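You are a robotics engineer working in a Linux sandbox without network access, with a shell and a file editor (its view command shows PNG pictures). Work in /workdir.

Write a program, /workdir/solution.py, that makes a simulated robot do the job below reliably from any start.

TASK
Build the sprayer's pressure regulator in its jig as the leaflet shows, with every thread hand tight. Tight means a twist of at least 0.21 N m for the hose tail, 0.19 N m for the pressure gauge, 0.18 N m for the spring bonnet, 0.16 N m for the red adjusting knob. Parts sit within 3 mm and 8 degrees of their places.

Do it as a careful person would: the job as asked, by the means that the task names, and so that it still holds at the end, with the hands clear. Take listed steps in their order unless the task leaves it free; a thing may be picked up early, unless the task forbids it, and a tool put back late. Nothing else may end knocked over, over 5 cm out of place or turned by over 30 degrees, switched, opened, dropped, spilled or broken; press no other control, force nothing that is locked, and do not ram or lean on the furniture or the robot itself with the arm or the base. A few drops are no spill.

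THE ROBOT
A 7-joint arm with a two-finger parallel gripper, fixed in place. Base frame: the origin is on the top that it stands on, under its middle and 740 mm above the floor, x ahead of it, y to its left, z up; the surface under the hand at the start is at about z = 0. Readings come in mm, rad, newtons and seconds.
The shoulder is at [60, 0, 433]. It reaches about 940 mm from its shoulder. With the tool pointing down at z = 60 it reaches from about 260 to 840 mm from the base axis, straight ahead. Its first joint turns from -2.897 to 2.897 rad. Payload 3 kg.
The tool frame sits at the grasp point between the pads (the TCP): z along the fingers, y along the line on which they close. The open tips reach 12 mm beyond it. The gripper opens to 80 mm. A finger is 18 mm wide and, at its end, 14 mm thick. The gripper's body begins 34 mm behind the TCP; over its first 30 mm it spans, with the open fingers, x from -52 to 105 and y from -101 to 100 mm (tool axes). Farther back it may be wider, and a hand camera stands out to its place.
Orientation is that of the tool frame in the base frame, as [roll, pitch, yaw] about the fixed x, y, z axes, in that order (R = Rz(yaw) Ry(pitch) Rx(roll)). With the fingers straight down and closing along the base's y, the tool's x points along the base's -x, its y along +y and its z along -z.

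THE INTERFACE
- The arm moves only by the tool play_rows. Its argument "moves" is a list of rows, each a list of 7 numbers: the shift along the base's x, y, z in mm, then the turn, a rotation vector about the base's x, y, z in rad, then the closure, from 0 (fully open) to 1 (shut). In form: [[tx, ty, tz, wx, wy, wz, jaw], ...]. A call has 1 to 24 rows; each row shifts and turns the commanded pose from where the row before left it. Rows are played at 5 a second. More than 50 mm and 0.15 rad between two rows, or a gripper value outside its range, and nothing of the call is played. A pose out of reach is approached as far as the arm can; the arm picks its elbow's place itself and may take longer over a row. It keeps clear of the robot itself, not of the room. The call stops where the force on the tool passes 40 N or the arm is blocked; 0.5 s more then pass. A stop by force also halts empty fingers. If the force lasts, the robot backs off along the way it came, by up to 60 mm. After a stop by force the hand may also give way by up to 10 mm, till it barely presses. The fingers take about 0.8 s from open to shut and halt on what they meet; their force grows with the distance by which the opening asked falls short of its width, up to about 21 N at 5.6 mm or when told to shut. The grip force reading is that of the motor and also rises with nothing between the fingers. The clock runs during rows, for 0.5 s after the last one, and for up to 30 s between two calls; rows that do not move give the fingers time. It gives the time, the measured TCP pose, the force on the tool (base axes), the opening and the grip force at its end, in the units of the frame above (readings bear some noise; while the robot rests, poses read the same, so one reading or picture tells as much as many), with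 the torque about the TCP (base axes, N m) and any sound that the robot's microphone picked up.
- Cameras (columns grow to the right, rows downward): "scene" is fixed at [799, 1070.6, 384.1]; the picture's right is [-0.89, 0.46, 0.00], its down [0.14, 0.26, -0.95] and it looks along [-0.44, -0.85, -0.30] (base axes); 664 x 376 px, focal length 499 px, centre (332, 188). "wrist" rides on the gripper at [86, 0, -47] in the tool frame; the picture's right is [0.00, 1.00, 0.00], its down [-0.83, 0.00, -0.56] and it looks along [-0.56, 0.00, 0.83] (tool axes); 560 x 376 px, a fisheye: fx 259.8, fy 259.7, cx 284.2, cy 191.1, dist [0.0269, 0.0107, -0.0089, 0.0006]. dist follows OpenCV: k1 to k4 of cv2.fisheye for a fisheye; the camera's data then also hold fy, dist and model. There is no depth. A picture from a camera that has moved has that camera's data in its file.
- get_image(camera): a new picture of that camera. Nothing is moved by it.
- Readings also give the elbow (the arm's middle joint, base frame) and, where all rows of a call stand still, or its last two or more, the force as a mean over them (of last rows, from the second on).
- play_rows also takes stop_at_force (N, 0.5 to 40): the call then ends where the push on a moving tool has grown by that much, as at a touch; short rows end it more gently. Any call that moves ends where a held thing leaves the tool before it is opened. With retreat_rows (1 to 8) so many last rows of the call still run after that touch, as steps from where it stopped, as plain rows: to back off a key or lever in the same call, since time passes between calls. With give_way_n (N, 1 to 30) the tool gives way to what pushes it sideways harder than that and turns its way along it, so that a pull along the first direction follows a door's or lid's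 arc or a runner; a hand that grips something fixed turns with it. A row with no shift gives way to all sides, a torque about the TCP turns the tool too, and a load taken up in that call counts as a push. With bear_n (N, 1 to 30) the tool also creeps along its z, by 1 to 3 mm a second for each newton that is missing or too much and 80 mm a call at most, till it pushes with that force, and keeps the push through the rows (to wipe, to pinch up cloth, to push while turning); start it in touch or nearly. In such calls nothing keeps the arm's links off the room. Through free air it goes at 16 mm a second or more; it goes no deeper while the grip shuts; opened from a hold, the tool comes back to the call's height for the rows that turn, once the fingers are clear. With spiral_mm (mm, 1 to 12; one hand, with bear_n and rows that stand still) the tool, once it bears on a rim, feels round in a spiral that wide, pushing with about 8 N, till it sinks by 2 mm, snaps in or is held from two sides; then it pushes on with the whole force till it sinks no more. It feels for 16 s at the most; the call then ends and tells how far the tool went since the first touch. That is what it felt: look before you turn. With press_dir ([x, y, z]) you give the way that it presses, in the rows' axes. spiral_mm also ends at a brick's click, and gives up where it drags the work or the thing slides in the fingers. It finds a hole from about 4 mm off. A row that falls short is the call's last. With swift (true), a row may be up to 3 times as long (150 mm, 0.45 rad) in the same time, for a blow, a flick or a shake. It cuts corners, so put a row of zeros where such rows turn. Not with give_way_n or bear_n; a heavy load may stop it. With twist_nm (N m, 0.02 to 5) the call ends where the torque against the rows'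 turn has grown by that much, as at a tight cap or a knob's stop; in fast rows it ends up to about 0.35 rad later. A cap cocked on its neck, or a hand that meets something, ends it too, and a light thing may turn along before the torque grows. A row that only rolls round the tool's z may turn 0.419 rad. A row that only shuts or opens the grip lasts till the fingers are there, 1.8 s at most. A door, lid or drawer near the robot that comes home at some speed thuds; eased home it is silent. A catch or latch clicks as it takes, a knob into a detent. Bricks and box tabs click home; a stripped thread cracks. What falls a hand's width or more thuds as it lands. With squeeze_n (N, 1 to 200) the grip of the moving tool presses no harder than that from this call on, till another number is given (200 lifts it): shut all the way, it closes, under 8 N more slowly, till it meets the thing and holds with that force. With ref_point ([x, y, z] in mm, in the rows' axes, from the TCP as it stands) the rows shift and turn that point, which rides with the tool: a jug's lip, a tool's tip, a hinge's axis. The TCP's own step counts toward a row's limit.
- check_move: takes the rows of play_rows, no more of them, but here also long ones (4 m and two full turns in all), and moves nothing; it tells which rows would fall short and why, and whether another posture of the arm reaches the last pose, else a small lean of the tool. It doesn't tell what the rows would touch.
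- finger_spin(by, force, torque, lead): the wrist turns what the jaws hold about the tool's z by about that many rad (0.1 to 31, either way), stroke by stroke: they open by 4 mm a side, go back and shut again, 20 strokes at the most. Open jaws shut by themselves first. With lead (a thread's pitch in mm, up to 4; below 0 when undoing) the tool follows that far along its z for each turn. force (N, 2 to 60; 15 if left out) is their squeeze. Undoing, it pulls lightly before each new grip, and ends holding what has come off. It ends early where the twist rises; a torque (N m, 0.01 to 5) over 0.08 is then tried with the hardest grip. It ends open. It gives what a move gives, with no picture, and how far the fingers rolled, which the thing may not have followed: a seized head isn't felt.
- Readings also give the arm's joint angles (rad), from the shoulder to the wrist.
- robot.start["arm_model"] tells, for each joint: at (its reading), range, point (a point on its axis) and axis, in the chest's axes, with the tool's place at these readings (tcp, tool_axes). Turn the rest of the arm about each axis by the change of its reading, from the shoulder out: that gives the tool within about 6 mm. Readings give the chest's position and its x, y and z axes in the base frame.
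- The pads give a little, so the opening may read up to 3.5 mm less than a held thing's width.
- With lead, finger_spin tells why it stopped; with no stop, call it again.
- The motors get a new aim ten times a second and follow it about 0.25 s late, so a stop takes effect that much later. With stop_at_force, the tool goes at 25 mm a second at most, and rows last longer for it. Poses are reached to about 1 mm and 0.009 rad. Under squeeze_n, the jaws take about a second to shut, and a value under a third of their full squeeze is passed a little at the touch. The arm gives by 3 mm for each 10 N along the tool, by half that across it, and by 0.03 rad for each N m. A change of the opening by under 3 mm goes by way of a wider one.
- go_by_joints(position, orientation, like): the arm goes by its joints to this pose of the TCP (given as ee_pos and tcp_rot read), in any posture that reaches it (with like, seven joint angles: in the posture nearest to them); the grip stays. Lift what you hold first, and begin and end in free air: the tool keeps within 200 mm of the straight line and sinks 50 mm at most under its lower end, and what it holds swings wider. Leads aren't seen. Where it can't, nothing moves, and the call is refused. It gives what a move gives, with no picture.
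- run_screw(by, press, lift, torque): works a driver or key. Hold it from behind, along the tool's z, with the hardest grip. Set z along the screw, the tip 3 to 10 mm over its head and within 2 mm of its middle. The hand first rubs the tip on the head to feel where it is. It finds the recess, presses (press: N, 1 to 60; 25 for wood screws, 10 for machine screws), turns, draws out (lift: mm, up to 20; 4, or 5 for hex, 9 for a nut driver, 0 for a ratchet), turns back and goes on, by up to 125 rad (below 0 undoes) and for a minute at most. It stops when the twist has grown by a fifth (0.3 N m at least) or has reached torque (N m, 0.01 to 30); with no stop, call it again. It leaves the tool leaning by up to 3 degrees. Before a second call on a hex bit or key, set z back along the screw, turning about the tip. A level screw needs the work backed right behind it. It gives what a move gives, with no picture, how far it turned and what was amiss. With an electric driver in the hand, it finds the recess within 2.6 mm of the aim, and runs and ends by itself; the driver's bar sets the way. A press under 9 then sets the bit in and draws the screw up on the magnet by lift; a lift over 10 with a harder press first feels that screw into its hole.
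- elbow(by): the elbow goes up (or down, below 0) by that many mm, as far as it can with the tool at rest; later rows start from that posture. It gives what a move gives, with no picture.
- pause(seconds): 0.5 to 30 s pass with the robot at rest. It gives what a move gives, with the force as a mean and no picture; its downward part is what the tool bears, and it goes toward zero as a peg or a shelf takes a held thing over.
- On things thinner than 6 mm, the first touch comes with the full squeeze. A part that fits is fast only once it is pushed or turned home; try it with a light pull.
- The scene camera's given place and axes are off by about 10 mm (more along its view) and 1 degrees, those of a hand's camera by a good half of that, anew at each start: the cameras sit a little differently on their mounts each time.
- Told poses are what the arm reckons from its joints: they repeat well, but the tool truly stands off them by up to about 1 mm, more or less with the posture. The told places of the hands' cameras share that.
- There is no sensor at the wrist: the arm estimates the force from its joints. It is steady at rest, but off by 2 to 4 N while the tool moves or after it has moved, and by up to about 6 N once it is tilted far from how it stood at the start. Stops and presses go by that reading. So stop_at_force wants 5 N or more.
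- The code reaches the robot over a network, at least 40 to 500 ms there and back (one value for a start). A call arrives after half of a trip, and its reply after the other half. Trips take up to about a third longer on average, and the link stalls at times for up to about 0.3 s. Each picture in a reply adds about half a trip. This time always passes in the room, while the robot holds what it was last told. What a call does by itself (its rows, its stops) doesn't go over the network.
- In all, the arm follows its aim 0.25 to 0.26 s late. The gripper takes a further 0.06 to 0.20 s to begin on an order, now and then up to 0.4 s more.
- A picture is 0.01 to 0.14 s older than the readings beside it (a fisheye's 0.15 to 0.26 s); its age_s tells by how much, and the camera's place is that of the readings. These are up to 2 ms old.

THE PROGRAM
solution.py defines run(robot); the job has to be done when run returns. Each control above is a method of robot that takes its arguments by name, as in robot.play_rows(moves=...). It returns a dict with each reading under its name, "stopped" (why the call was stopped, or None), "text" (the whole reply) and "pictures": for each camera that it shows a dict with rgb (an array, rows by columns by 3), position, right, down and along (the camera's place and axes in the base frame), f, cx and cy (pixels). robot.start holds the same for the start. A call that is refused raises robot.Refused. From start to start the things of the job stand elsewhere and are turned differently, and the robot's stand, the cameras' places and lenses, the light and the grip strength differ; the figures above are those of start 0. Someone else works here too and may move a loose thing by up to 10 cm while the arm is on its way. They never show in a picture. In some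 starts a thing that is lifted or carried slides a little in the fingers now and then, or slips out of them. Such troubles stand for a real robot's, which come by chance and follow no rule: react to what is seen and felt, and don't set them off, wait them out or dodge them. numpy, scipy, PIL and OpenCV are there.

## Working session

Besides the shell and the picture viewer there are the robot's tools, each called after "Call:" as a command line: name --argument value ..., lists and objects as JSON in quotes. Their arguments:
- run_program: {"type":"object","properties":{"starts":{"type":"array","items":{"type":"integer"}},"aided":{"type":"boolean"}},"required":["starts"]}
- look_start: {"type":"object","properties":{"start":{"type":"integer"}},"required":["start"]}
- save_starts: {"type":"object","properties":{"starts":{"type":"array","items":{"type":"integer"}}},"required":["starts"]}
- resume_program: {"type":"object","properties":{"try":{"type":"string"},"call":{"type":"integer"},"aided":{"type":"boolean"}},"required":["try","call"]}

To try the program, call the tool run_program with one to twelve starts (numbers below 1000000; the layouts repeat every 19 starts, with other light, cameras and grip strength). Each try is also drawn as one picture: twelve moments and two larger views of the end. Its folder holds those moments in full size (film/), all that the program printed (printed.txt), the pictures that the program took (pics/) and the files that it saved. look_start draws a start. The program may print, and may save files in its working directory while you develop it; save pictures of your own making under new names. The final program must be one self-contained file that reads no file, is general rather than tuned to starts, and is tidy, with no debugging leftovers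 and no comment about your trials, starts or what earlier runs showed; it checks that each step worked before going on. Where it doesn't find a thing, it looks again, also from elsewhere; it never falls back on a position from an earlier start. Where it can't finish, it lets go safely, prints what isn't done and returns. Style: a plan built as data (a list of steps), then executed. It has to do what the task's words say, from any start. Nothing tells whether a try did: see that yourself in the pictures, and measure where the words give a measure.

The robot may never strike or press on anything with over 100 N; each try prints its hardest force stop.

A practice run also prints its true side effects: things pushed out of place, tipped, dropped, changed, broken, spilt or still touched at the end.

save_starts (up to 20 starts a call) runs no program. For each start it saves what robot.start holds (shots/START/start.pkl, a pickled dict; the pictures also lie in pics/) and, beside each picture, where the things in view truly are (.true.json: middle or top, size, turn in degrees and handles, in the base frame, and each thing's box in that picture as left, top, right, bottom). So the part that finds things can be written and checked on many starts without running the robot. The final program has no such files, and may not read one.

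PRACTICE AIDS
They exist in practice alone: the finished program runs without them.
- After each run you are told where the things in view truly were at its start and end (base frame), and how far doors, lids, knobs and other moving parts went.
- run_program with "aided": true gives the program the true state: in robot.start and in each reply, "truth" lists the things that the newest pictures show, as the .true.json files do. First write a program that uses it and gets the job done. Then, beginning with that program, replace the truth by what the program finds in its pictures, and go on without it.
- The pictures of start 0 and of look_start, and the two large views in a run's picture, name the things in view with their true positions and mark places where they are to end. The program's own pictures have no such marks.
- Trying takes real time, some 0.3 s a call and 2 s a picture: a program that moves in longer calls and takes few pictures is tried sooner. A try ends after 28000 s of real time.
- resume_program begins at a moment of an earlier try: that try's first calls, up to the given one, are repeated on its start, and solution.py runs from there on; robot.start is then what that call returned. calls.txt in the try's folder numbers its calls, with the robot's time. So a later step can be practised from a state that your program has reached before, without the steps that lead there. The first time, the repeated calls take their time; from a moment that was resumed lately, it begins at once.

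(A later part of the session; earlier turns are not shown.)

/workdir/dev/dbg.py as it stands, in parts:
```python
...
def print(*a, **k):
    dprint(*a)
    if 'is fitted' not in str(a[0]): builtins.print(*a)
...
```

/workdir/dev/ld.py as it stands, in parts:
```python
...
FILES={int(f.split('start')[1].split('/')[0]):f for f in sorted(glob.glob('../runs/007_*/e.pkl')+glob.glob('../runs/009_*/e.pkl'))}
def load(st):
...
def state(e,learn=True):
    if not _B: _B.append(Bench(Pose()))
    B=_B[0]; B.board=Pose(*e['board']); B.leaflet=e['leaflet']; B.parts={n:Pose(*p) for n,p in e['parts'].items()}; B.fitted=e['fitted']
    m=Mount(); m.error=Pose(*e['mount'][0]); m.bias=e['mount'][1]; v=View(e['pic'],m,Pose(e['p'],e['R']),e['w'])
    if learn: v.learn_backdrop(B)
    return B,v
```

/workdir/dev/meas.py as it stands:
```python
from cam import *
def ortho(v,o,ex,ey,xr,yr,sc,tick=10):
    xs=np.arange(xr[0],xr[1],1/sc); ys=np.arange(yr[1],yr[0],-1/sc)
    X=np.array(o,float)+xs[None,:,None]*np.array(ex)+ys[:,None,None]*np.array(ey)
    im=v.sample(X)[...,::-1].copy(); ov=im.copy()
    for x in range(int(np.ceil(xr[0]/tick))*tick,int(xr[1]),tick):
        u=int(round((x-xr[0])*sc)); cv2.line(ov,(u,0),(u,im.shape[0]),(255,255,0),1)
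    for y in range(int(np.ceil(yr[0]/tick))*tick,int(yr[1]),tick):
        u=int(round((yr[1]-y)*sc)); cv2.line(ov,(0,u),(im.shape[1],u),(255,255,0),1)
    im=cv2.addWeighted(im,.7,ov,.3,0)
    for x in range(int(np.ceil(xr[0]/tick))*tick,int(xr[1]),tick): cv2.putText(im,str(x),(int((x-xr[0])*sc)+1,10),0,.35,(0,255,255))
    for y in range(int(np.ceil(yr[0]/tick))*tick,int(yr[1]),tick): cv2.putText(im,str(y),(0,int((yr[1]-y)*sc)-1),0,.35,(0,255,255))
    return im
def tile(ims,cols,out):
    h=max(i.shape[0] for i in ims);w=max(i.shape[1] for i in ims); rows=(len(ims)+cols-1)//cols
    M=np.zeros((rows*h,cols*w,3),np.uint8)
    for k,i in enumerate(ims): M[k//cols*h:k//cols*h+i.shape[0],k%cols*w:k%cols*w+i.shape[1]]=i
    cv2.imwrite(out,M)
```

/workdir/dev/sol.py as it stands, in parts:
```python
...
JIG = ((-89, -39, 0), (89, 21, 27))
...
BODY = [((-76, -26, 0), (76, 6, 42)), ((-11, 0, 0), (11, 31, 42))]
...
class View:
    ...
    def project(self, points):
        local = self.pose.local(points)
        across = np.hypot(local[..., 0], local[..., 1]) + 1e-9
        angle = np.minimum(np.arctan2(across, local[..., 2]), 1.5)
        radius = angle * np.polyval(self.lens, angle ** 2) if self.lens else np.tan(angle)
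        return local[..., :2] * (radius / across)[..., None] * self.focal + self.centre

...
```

```bash
cd /workdir/dev; cat p5_job.py; cat dbg.py x2.py mkd.sh sh.sh ld.py
```

```text
# ---------------------------------------------------------------- the job

class Job:
    """Carries out the plan's steps and checks each of them."""

    # Poses of the tool over the board, with x pointing away from the robot: x, y, z, yaw, pitch.
    OVERVIEW = [(-170, -70, 200, 1.25, 0.25), (20, -70, 200, 1.25, 0), (210, -70, 200, 1.25, 0.25),
                (220, 0, 200, 0, 0.3), (210, 40, 200, -1.25, 0.25), (20, 40, 200, -1.25, 0.4),
                (-170, 40, 200, -1.25, 0.25), (-110, -30, 200, 0, 0.35)]
    BODY_VIEWS = [(0, -10, 110, yaw, 0) for yaw in (-1.25, 0, 1.25)]
    OUTSKIRTS = [(-260, 60, 170, 2.8, 0.2), (-260, -130, 170, -1.9, 0.2), (-100, -200, 170, -1.5, 0.3),
                 (100, -200, 170, -1.5, 0.3), (280, -170, 170, -0.6, 0.2), (300, 70, 170, 0.3, 0.2),
                 (130, 110, 150, 1.5, 0.5), (-90, 110, 150, 1.5, 0.5)]

    def __init__(self, robot):
        self.robot, self.arm, self.mount = robot, Arm(robot), Mount()
        self.bench = Bench(Pose())
        self.planner = Planner(self.bench, Kinematics(robot.start))
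        self.holding = self.held = None  # the part in the fingers, and its pose in the tool's frame
        self.dropped = None  # the part that has last slipped out of them
        self.doubted = np.zeros(3)  # where a last look has missed a part

    # Moving

    def travel(self, tool):
        """Takes the hand, with what it holds, to a pose by a clear way."""
        arm, kinematics = self.arm, self.planner.kinematics
        goal, cloud = kinematics.posture(tool), hand_cloud(round(arm.width), round(arm.width))[0]
        if self.holding:
            cloud = np.r_[cloud, self.held(self.bench.shapes[self.holding].rim)]
        for route in () if goal is None else self.planner.routes(arm.joints, goal, cloud, [self.holding]):
            for leg, joints in enumerate(route):
                try:
                    arm.swing(tool if joints is route[-1] else kinematics.forward(joints)[0], joints)
                except self.robot.Refused as refusal:
                    if leg:
                        raise Trouble("the arm refused a move") from refusal
                    break
                self.check_progress()
            else:
                arm.rest()
                return
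        raise Trouble("there is no clear way for the arm")

    def check_progress(self):
        """Raises Trouble where the part has left the fingers or the last move was stopped."""
        self.check_held()
        if self.arm.stopped:
            raise Trouble(f"the arm was stopped: {self.arm.stopped}")

    def check_held(self):
        if self.holding and (self.arm.width < 4 or "left the" in str(self.arm.stopped)):
            self.dropped, self.holding, under = self.holding, None, self.arm.pose(self.held.pos)
            self.bench.parts[self.dropped] = Pose([*under[:2], self.bench.floor(under)])
            raise Trouble(f"the {self.dropped} slipped out of the fingers")

    def rise(self, height=HOVER):
        self.arm.line(self.arm.pose.moved(height * UP), 10)

    def release(self, opening):
        """Opens the fingers and lifts the hand; a lying part first comes to rest between them."""
        pose = self.bench.parts[self.holding] = self.arm.pose @ self.held
        self.holding = None
        if pose.tilt > 0.7:
            self.arm.open_to(self.arm.width + 4)
            self.arm.rest(24)
        self.arm.open_to(opening)
        self.rise()
        self.arm.open_to(80)

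    def let_go(self):
        """Sets down what the hand holds and takes the hand up and clear."""
        arm = self.arm
        if self.holding:
            self.rise(30)
            pose = arm.pose @ self.held
            lowest = pose(self.bench.shapes[self.holding].rim)[:, 2].min()
            grip = Grip(self.held.inverse(), round(arm.width), round(arm.width) + 10)
            goals = [pose.moved(spot - [*pose.pos[:2], lowest]) for spot in self.planner.free_spots(self.holding)]
            goal = min(goals, key=lambda option: self.planner.strain(option, grip, [self.holding], 9))
            with suppress(Trouble):
                self.travel((goal @ grip.tool).moved(HOVER * UP))
        if self.holding:
            arm.line(arm.pose.moved(-arm.pose.pos[2] * UP), 3, stop_at_force=6)
            self.release(arm.width + 10)
        elif arm.closure:
            arm.open_to(arm.width + 8)
            self.rise()
            arm.open_to(80)

    def withdraw(self):
        try:
            self.travel(self.planner.home())
        except Trouble:
            self.rise(100)

    # Looking

    def snap(self):
        picture = self.robot.get_image(camera="wrist")["pictures"]["wrist"]
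        return View(picture, self.mount, self.arm.pose, self.arm.width)

    def tour(self, wishes):
        """Takes a picture from near each wished viewpoint that the arm gets to."""
        views = []
        for tool in filter(None, (self.planner.viewpoint(*wish) for wish in wishes)):
            with suppress(Trouble):
                self.travel(tool)
                views.append(self.snap())
                views[-1].learn_backdrop(self.bench)
        return views

    def scan(self, stations):
        board = self.bench.board
        out = np.sign(board.rot[:, 0] @ board.pos)
        return self.tour((board([out * x, y, z]), bearing(out * board.rot[:, 0]) + out * yaw, pitch, 0)
                         for x, y, z, yaw, pitch in stations)

    def look_round(self, place, distance=70):
        turns = (-1.3, 0.7, 2.7) if self.arm.joints[6] > -0.7 else (2.7, 0.7, -1.3)
        ahead = bearing(place - SHOULDER) + 0.5 * self.planner.shake()
        return self.tour((place, ahead + turn, 0.1, distance) for turn in turns)

    def find_board(self):
        """Spots the board from where the hand stands, with the wrist turned if need be."""
        pictures, arm = self.robot.start["pictures"], self.arm
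        views = [View(pictures["wrist"], self.mount, arm.pose, arm.width)]
        score, self.bench.board = spot_board(views)
        for turn in (1.3, 1.3, 1.3):
            if score < 1.2:
                arm.line(arm.pose.turned(turn * UP, arm.pose.pos), 20)
                views.append(self.snap())
                score, self.bench.board = spot_board([*views, View(pictures["scene"], Mount())])
        if score < 0.8:
            raise Trouble("the board is not in sight")
        return views

    def survey(self):
        """Calibrates the camera and finds the body, the leaflet and the parts."""
        bench, first = self.bench, self.find_board()
        for _ in range(3):
            views = self.scan(self.OVERVIEW)
            bench.board = spot_board(first + views)[1]
            close = self.scan(self.BODY_VIEWS)
            views += close
            spots = calibrate(first + views, self.mount)
            bench.board = spot_board(views)[1]
            if close and bench.measure_board(close) > 0.4:
                break
        else:
            raise Trouble("the regulator's body was not found")
        bench.measure_leaflet(spots)
        for view in views:
            view.learn_backdrop(bench)
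        for alike in ([BONNET], [GAUGE], [KNOB], [TAIL], [SPRING], [STRAINER], [POPPET], [RING, BUTTON]):
            bench.parts.update({name: found.pose for name, found in bench.search(alike, views).items()})

    def leads(self, name):
        """Yields places where a part may be, from ever wider searches."""
        bench = self.bench
        last = bench.centre(name)
        yield last
        if np.linalg.norm(bench.centre(name) - last) > 10:
            yield bench.centre(name)
        for look in (partial(self.look_round, last, 170), partial(self.scan, self.OVERVIEW + self.BODY_VIEWS),
                     partial(self.scan, self.OUTSKIRTS)):
            views = look()
            sightings = [bench.identify(name, place, views) for place in bench.likely_places(name, views, 6)]
            for sighting in sorted(sightings, reverse=True)[:2]:
                if sighting.rating > LIKELY[name]:
                    bench.parts[name] = sighting.pose
                    yield bench.centre(name)

    def locate(self, name):
        """Looks closely at a loose part, and searches for it if it is not where it was."""
        bench = self.bench
        last, best = bench.parts[name], Sighting(0.85 * SURE[name], None)
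        for place in self.leads(name):
            views = self.look_round(place)
            if len(views) > 1:
                best = max(best, bench.confirm(name, place, views))
            if best.rating > SURE[name]:
                break
        bench.parts[name] = best.pose or last
        if not best.pose:
            raise Trouble(f"the {name} is nowhere to be seen")
        bench.follow_neighbours(name, views)

    def inspect(self, step, height):
        """Looks at the step's port; tells whether the part stands in it, upright, with its foot at the height."""
        bench, name = self.bench, step.part
        seat = Pose(bench.board([*step.port, height]))
        views = self.look_round(seat(UP * bench.shapes[name].height), 55)
        if len(views) < 2:
            raise Trouble(f"the {name} cannot be inspected")
        sightings = [bench.rate(name, seat.moved(rise * UP), views, SEATED) for rise in (0, 3, 7, 12)]
        best = max(replace(s, rating=s.rating - 0.006 * abs(s.pose.pos[2] - seat.pos[2])) for s in sightings)
        if best.rating < SURE_IN_PORT:
            return False
        bench.parts[name] = best.pose
        x, y, z = best.pose.pos - seat.pos
        return np.hypot(x, y) < 2.8 and z < 2.4 and best.pose.tilt < 0.13

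    def take_stock(self, step):
        """After a fall, finds the fallen part and makes sure that it has knocked no other out of the port."""
        name, self.dropped = self.dropped, None
        if name != step.part:
            self.locate(name)
        for earlier in reversed(PLAN):
            if earlier.port == step.port and earlier.part in self.bench.fitted:
                if earlier.twist or self.inspect(earlier, earlier.rests):
                    return
                self.bench.fitted.remove(earlier.part)

    def last_look(self, transfer):
        """Looks from just above the part; returns the pose to take it in, which follows a rolling part."""
        bench, name, start = self.bench, transfer.part, transfer.start
        view = self.snap()
        view.learn_backdrop(bench)
        across = unit(np.cross(UP, start.axis)) * start.lies
        now = max(bench.rate(name, start.moved(roll * across), [view], STANDING)
                  for roll in (range(-20, 21, 5) if start.lies else [0]))
        rolled = start.moved((now.pose.pos - start.pos) @ across * across)
        if now.rating > LIKELY[name] and np.linalg.norm(now.pose.pos - rolled.pos) < 3.5:
            if np.linalg.norm(rolled.pos - start.pos) < 1:
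                return start
            if self.planner.strain(rolled, transfer.grip, [name], 99) < 99:
                return rolled
        elif np.linalg.norm(start.pos - self.doubted) < 2:
            return start
        self.doubted = start.pos
        raise Trouble(f"the {name} is no longer where it was")

    def follow_slide(self):
        """Corrects the held pose where the part has slid between the fingers."""
        view = self.snap()
        self.held = view.tool.inverse() @ fit_in_hand(self.bench.shapes[self.holding], view.tool @ self.held, view)

    # Handling

    def pick(self, transfer):
        """Takes the part up."""
        arm, name, grip = self.arm, transfer.part, transfer.grip
        self.travel((transfer.start @ grip.tool).moved(HOVER * UP))
        start = self.last_look(transfer)
        tool = start @ grip.tool
        arm.open_to(grip.opening)
        arm.settle(tool.moved(HOVER * UP))
        arm.line(tool, 5, stop_at_force=8)
        if np.linalg.norm(arm.pose.pos - tool.pos) > 3:
            raise Trouble(f"the hand did not get down to the {name}")
        if not arm.stopped:
            arm.settle(tool)
        arm.open_to(0)
        if not -4.5 - grip.play < arm.width - grip.width < 2.5:
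            raise Trouble(f"the fingers missed the {name}")
        self.holding, self.held = name, arm.pose.inverse() @ start
        self.held.pos[1] = grip.tool.inverse().pos[1]
        self.rise()
        self.check_progress()

    def insert(self, step, goal):
        """Lowers the held part into its place; presses it lightly if it sticks, then feels for the hole."""
        def height():
            return arm.pose(self.held.pos)[2] - goal.pos[2]

        arm, hover = self.arm, self.arm.pose
        press = partial(arm.rest, 8, bear_n=8, press_dir=[0, 0, -1])
        for _ in range(2):
            self.follow_slide()
            arm.settle(goal.moved(max(height(), HOVER) * UP) @ self.held.inverse())
            self.check_progress()
            lower = partial(arm.line, goal.moved(-3 * UP) @ self.held.inverse(), 2, stop_at_force=6)
            for move in (lower, press, partial(press, spiral_mm=3)):
                move()
                self.check_held()
                if height() < 1.8:
                    return
            self.rise(hover.pos[2] - arm.pose.pos[2])
            self.check_progress()
        raise Trouble(f"the {step.part} did not go in")

    def carry_out(self, transfer):
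        """Moves a part as planned."""
        self.pick(transfer)
        tool = transfer.goal @ self.held.inverse()
        self.travel(tool.moved((HOVER + 8 * (transfer.part == BONNET)) * UP))
        if transfer.step:
            self.insert(transfer.step, transfer.goal)
        else:
            self.arm.line(tool.moved(-1.5 * UP), 3, stop_at_force=5)
            self.check_held()
        self.release(transfer.grip.opening)

    def bring(self, step):
        """Moves the step's part into its place or nearer to that, or else moves what is in its way."""
        self.locate(step.part)
        if self.dropped and not self.bench.at_port(step):
            self.take_stock(step)
            return
        transfer = self.planner.next_transfer(step)
        if transfer.part != step.part:
            self.locate(transfer.part)
            transfer = self.planner.next_transfer(step)
        self.carry_out(transfer)

    def screw(self, step, angle, runs):
        """Turns the set part on its thread; tells whether the twist rose to more than is asked."""
        arm, bench = self.arm, self.bench
        height = bench.parts[step.part].pos[2] - bench.seat(step)[2]
        tool = self.planner.spin_grip(step, bench.parts).moved(height * UP)
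        self.travel(tool.moved(HOVER * UP))
        arm.open_to(GRIP_BANDS[step.part][0][2] + 14)
        arm.line(tool, 5, stop_at_force=8)
        self.check_progress()
        arm.settle(tool)
        torque = step.twist + TWIST_RESERVE if angle > 0 else 3 * step.twist
        risen = any(arm.spin(angle, torque) for _ in range(runs))
        self.let_go()
        return risen

    def tighten(self, step):
        """Screws the set part home, and undoes it again where the thread did not take it there."""
        if not self.screw(step, 25, 5):
            raise Trouble(f"the {step.part} did not get tight")
        if not self.inspect(step, step.tight):
            self.screw(step, -25, 2)
            raise Trouble(f"the {step.part} got tight before it was home")

    def build(self):
        """Works through the plan, and tries again where something goes amiss."""
        bench, planner = self.bench, self.planner
        for _ in range(MOST_ROUNDS):
            step = next((step for step in PLAN if step.part not in bench.fitted), None)
            if step is None:
                return
            try:
                if not (bench.at_port(step) and self.inspect(step, step.rests)):
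                    self.bring(step)
                    continue
                if step.twist:
                    self.tighten(step)
                bench.fitted.append(step.part)
                planner.setbacks = 0
                print(f"The {step.part} is fitted.")
            except Trouble as trouble:
                planner.setbacks += 1
                if planner.setbacks > MOST_SETBACKS:
                    raise
                print(f"Trying again, as {trouble}.")
                self.let_go()
        raise Trouble("the work does not get on")


def run(robot):
    job = Job(robot)
    try:
        job.survey()
        job.build()
    except (Trouble, robot.Refused) as trouble:
        job.let_go()
        left = [step.part for step in PLAN if step.part not in job.bench.fitted]
        print(f"Stopped, as {trouble}. Not fitted: {', '.join(left)}.")
    job.withdraw()


# ---- debugging hooks
import pickle, time, traceback, builtins
np.set_printoptions(precision=2, suppress=True, linewidth=200)
LOG = []; TRUTH = {}; JOB = []
def dprint(*a, **k):
    with open('dbg.txt', 'a') as f: builtins.print(*a, file=f)
def print(*a, **k):
    dprint(*a)
    if 'is fitted' not in str(a[0]): builtins.print(*a)
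_SKIP = ('time_s','ee_pos','tcp_rot','wrist_force','wrist_torque','width','gripper_force','joint angles','elbow','chest position','chest axes',"joints allow a turn about the tool's z of",'mean force')
class Spy:
    def __init__(s, r): s.r = r; s.start = r.start; s.Refused = r.Refused; s.n = 0; s.t = 0
    def __getattr__(s, name):
        def call(**kw):
            s.n += 1
            try: o = getattr(s.r, name)(**kw)
            except s.Refused as e: dprint('   #%d %s REFUSED %s' % (s.n, name, e)); raise
            for t in o.get('truth') or []: TRUTH[t['name']] = t
            if 'ee_pos' in o:
                s.t = o['time_s']; extra = [l[:130] for l in o['text'].split('\n') if l.split(':')[0] not in _SKIP and not l.startswith('stops so far')]
                if name == 'go_by_joints':
                    d = np.abs(np.subtract(o['joint angles'], kw['like'])).max()
                    if d > .12: extra.append('POSTURE off %.2f' % d)
                if extra: dprint('   #%d %s t=%.0f' % (s.n, name, s.t), o['ee_pos'], 'F', o['wrist_force'], 'w', o['width'], ' | '.join(extra))
            return o
        return call
def terr(b, name, pose):
    t = TRUTH.get(name); c = pose(b.shapes[name].middle)
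    return 'at %s tilt %.0f' % (b.board.local(c).round(1), np.degrees(pose.tilt)) + (' (err %s true tilt %d)' % ((c - t['centre']).round(1), t['tilt']) if t else '')
def hook(cls, name, after):
    f = getattr(cls, name)
    def g(self, *a, **k):
        t0 = time.time(); r = f(self, *a, **k); m = after(self, r, *a)
        if m: dprint('#%d t=%.0f v%d %s %s [%.0fs]' % (JOB[0].robot.n, JOB[0].robot.t, len(LOG), name, m, time.time() - t0))
        return r
    setattr(cls, name, g)
def pp(p): return p and (p.pos, p.rot)
def _snap(self):
    pic = self.robot.get_image(camera="wrist")["pictures"]["wrist"]; b = self.bench; self.before = self.held
    e = dict(pic=pic, p=self.arm.pose.pos, R=self.arm.pose.rot, w=self.arm.width, q=self.arm.joints, n=self.robot.n, truth=dict(TRUTH), holding=self.holding, held=pp(self.held), parts={n: pp(p) for n, p in b.parts.items()}, fitted=list(b.fitted), board=pp(b.board), leaflet=b.leaflet, mount=(pp(self.mount.error), self.mount.bias))
    LOG.append(1); pickle.dump(e, open('log.pkl', 'ab'))
    return View(pic, self.mount, self.arm.pose, self.arm.width)
Job.snap = _snap
_ln = lambda p: np.degrees(np.arcsin(p.rot[2, 0]))
def _bad(s, n, p): return n not in TRUTH or np.linalg.norm(p(s.bench.shapes[n].middle) - TRUTH[n]['centre']) > 2 or p.tilt > .1
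hook(Job, 'survey', lambda s, r: 'done' + ''.join('\n    %s %s' % (n, terr(s.bench, n, p)) for n, p in s.bench.parts.items() if _bad(s, n, p)))
hook(Bench, 'measure_board', lambda s, r, v: '%.2f %s' % (r, s.board.pos))
hook(Bench, 'identify', lambda s, r, n, p, v: any(f.name == 'confirm' for f in traceback.extract_stack()[-5:]) and '%s %.2f %s' % (n, r.rating, terr(s, n, r.pose)))
hook(Bench, 'rate', lambda s, r, n, p, v, slack: RATES.append(r.rating))
RATES = []
hook(Planner, 'next_transfer', lambda s, t, step: RATES.clear() or '%s%s tilt %.0f>%.0f lean %.0f>%.0f w %.0f/%.0f%s tcp %s to %s' % (t.part, '' if t.step else '*', np.degrees(t.start.tilt), np.degrees(t.goal.tilt), _ln(t.start @ t.grip.tool), _ln(t.goal @ t.grip.tool), t.grip.width, t.grip.opening, ' ROUGH' * bool(t.grip.play), t.grip.tool.pos.round(), s.bench.board.local(t.goal.pos).round()))
hook(Job, 'last_look', lambda s, r, t: '%.2f rolled %.1f' % (max(RATES), np.linalg.norm(r.pos - t.start.pos)))
hook(Job, 'follow_slide', lambda s, r: RATES.clear() or 'w %.1f %s %s' % (s.arm.width, 'SLID %s' % (s.before.step_to(s.held) * [1, 1, 1, 57, 57, 57]).round(1) if np.abs(s.before.step_to(s.held)).max() > .01 else '', terr(s.bench, s.holding, s.arm.pose @ s.held)))
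hook(Job, 'insert', lambda s, r, step, goal: 'foot %s' % s.bench.board.local(s.arm.pose(s.held.pos)).round(1))
def _insp(s, r, step, h):
    m = '%s %.2f %s (want %s) %s' % (step.part, max(RATES), r, h, terr(s.bench, step.part, s.bench.parts[step.part])); RATES.clear(); return m
hook(Job, 'inspect', _insp)
_init = Job.__init__
def _i(self, robot): JOB.append(self); _init(self, robot)
Job.__init__ = _i
_run = run
def run(robot):
    t0 = time.time(); spy = Spy(robot)
    try: _run(spy)
    except Exception: print(traceback.format_exc())
    print('END fitted %d real %.0f cpu %.0f sim %.0f pics %d' % (len(JOB[0].bench.fitted), time.time() - t0, time.process_time(), spy.t, len(LOG)))

_travel = Job.travel; _rng = []
def _t(self, tool):
    if not _rng: _rng.append(np.random.default_rng(int(self.robot.start['pictures']['wrist']['rgb'].sum())))
    rng = _rng[0]; K = self.planner.kinematics
    if self.holding and self.planner.setbacks < 1 and rng.random() < .5 and K.posture(tool) is not None:
        cloud = np.r_[hand_cloud(20, 20)[0], self.held(self.bench.shapes[self.holding].rim)]
        route = next(self.planner.routes(self.arm.joints, K.posture(tool), cloud, [self.holding]), None)
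        if route:
            u = min(rng.random() * 1.2, .999) * len(route); k = int(u)
            for j in route[:k]: self.arm.swing(K.forward(j)[0], j)
            j = self.arm.joints + (route[k] - self.arm.joints) * (u - k); self.arm.swing(K.forward(j)[0], j)
            dprint('DROP', self.holding, self.bench.board.local(self.arm.pose(self.held.pos)).round()); self.arm.open_to(self.arm.width + 12); self.arm.open_to(0)
            if self.arm.width > 4: self.arm.open_to(self.arm.width + 12); self.rise(); self.arm.open_to(0)
    _travel(self, tool)
Job.travel = _t
_ins = Job.inspect
def _i2(self, step, h):
    r = _ins(self, step, h)
    if h == step.tight and self.planner.setbacks < 1 and _rng[0].random() < .3: dprint('FAKE'); return False
    return r
Job.inspect = _i2
cd /workdir/dev; sh mk.sh; cat sol.py dbg.py $1 > ../solution.py
# compact log
grep -v "changed by as much" $1/dbg.txt | sed -E 's/(pressure|green outlet|hose|steel seat|white valve|blue valve|red adjusting) //; s/spring (button|bonnet)/\1/; s/ +/ /g; s/\[ /[/g; s/ t=[0-9]+//; s/(\.[0-9]{2})[0-9]+/\1/g; s/ \[[0-9]s\]//; s/true tilt/T/; s/next_transfer/plan/; s/follow_slide/hand/' | cut -c1-200
import pickle,glob,numpy as np,cv2,time,sys
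from meas import tile
import sol
from sol import *
np.set_printoptions(precision=2,suppress=True,linewidth=200)
LAY=pickle.load(open('layouts.pkl','rb')); CAL=pickle.load(open('cal.pkl','rb'))
FILES={int(f.split('start')[1].split('/')[0]):f for f in sorted(glob.glob('../runs/007_*/e.pkl')+glob.glob('../runs/009_*/e.pkl'))}
def load(st):
    S=pickle.load(open(FILES[st],'rb')); c=CAL[st]; m=Mount(); m.error=Pose(c[0],c[1]); m.bias=c[2]
    B=Bench(Pose(c[3],c[4])); B.leaflet=c[5]; V=[]
    T={n:dict(t) for n,t in LAY[S[0]['layout']].items()}
    for s in S:
        v=View(s['pic'],m,Pose(s['p'],s['R']),s['w']); v.tag=s['tag']
        for t in s['truth']: T[t['name']]=t
        v.T=dict(T); V.append(v)
    return B,V
def tpose(B,t):
    sh=B.shapes[t['name']]; p=np.array(t['centre'],float); p[2]=B.floor(p); return Pose(p)
def draw(v,sh,pose,size=220,edges=True,rad=None):
    c=v.project(pose(sh.middle)); r=(rad or sh.reach*1.15)/np.linalg.norm(pose(sh.middle)-v.pose.pos)*265; k=size/2/r
    M=np.array([[k,0,size/2-k*c[0]],[0,k,size/2-k*c[1]]]); im=cv2.warpAffine(v.rgb[...,::-1],M,(size,size),flags=cv2.INTER_CUBIC)
    im=np.clip(im*1.0,0,255).astype(np.uint8)
    if edges:
        P,_,w=sh.seen_edges(pose.local(v.pose.pos))
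        for u,ww in zip(v.project(pose(P))@M[:,:2].T+M[:,2],w): cv2.circle(im,tuple(np.round(u*4).astype(int)),3,(255,0,255) if ww>.5 else (0,255,255),-1,cv2.LINE_AA,2)
    return im[::-1,::-1].copy()
def log(run):
    f=open(glob.glob('../runs/%s*/log.pkl'%run if '_' not in run else '../runs/%s/log.pkl'%run)[0],'rb'); L=[]
    while True:
        try: L.append(pickle.load(f))
        except EOFError: return L
_B=[]
def state(e,learn=True):
    if not _B: _B.append(Bench(Pose()))
    B=_B[0]; B.board=Pose(*e['board']); B.leaflet=e['leaflet']; B.parts={n:Pose(*p) for n,p in e['parts'].items()}; B.fitted=e['fitted']
    m=Mount(); m.error=Pose(*e['mount'][0]); m.bias=e['mount'][1]; v=View(e['pic'],m,Pose(e['p'],e['R']),e['w'])
    if learn: v.learn_backdrop(B)
    return B,v
```

```bash
cd /workdir/dev; ls ../runs | tr '\n' ' '; df -h /workdir | tail -1; cat > t20.py <<'E'
from ld import *
import pickle
L,=pickle.load(open('/tmp/014_start74.pkl','rb'))
print(len(L))
B,V=load(sorted(FILES)[0])
print([v.tag for v in V])
ims=[]
def box_edges(lo,hi):
    import itertools
    C=np.array(list(itertools.product(*zip(lo,hi))),float)
    return [(a,b) for a,b in itertools.combinations(C,2) if (a!=b).sum()==1]
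def show(B,v,k=2):
    im=cv2.resize(v.rgb[...,::-1],None,fx=k,fy=k,interpolation=cv2.INTER_CUBIC)
    for (lo,hi),col in ((JIG,(255,0,255)),):
        lo=(lo[0],lo[1],14)
        for a,b in box_edges(lo,hi):
            P=(v.project(B.board(np.linspace(a,b,20)))+.5)*k-.5
            cv2.polylines(im,[P.round().astype(np.int32)],False,col,1,cv2.LINE_AA)
    return im[::-1,::-1]
for e in L[:3]:
    B,v=state(e,False); ims.append(show(B,v))
ims.append(ims[0]*0)
cv2.imwrite('/tmp/a.png',cv2.resize(np.vstack([np.hstack(ims[:2]),np.hstack(ims[2:])]),None,fx=.85,fy=.85,interpolation=cv2.INTER_AREA))
E
python t20.py
```

```text
002_start1 003_start5 004_start5 006_start5 007_start19 007_start20 007_start29 007_start32 007_start35 007_start36 008_start6 009_start40 009_start41 009_start42 009_start44 009_start45 009_start46 009_start47 009_start49 009_start50 009_start52 009_start53 009_start56 010_start20 010_start29 010_start32 010_start35 010_start42 010_start45 011_start59 011_start61 011_start66 011_start71 013_start57 013_start58 013_start62 013_start64 013_start65 013_start70 013_start73 013_start74 014_start60 014_start63 014_start67 014_start68 014_start69 014_start72 014_start74 014_start75 /dev/vda        252G  5.4G   76G   7% /
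39
['start', 'survey', 'survey', 'survey', 'survey', 'survey', 'survey', 'survey', 'survey', 'survey', 'survey', 'survey', 'green outlet strainer', 'hose tail', 'blue valve spring', 'steel seat ring', 'spring button', 'white valve poppet', 'red adjusting knob', 'pressure gauge', 'spring bonnet']
```

View /tmp/a.png

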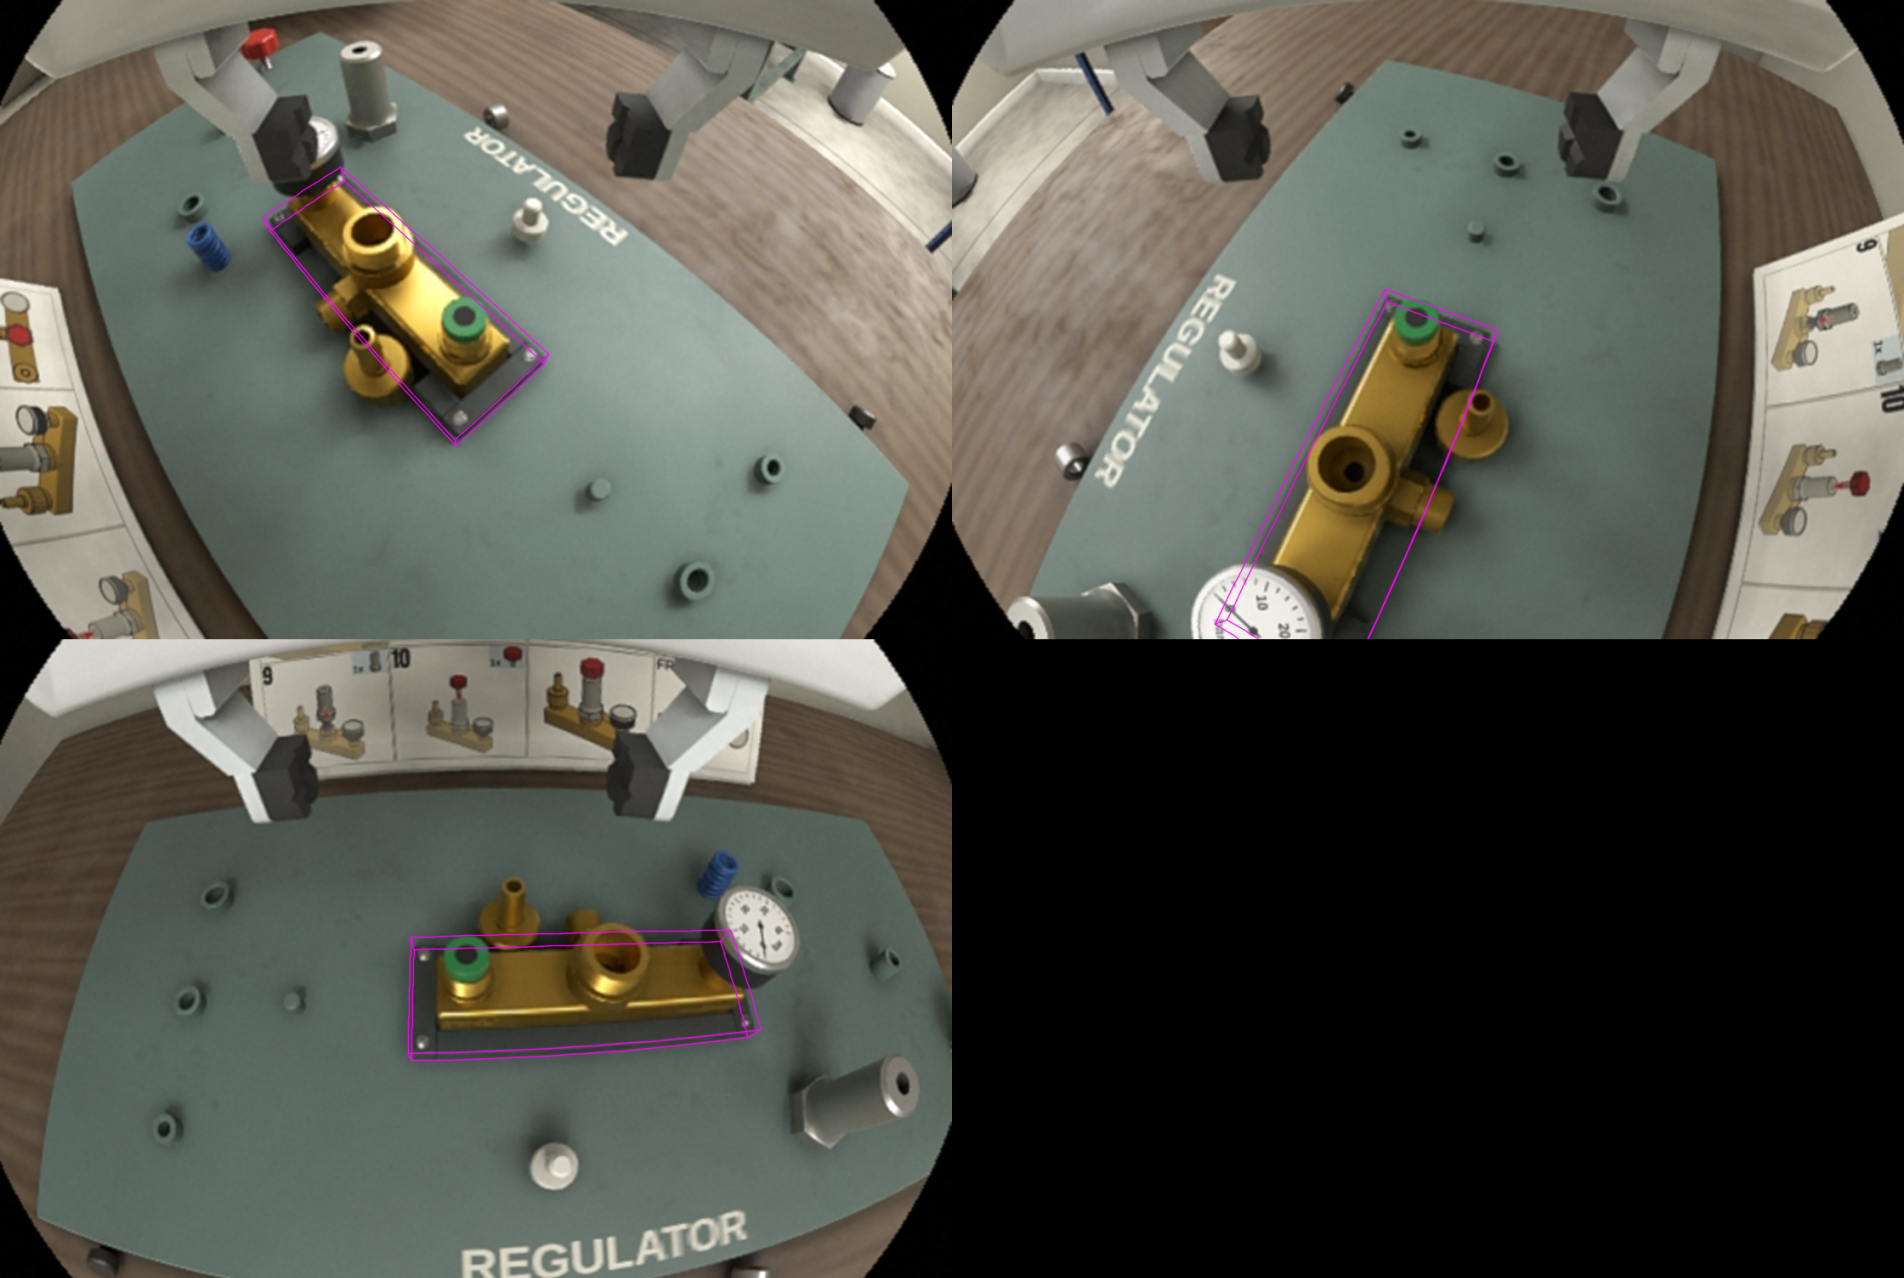

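```bash
cd /workdir/dev; cat > t21.py <<'E'
from ld import *
import pickle
L,=pickle.load(open('/tmp/014_start74.pkl','rb'))
J=[((-88,-38,14),(88,-26,26)),((-88,-38,14),(-55,18,26)),((55,-38,14),(88,18,26))]
import itertools
def box_edges(lo,hi):
    C=np.array(list(itertools.product(*zip(lo,hi))),float)
    return [(a,b) for a,b in itertools.combinations(C,2) if (a!=b).sum()==1]
ims=[]
for e in L[:2]:
    B,v=state(e,False); k=4.5
    c=v.project(B.board([0,-5,30])); M=np.array([[k,0,450-k*c[0]],[0,k,450-k*c[1]]]); im=cv2.warpAffine((255*(v.rgb[...,::-1]/255)**.6).astype(np.uint8),M,(900,900),flags=cv2.INTER_CUBIC)
    for (lo,hi),col in [(j,(255,0,255)) for j in J]+[(b,(255,255,0)) for b in BODY]:
        lo=(lo[0],lo[1],14)
        for a,b in box_edges(lo,hi):
            P=v.project(B.board(np.linspace(a,b,20)))@M[:,:2].T+M[:,2]
            cv2.polylines(im,[P.round().astype(np.int32)],False,col,1,cv2.LINE_AA)
    ims.append(im[::-1,::-1])
cv2.imwrite('/tmp/a.png',np.hstack(ims))
E
python t21.py
```

```text
(no output)
```

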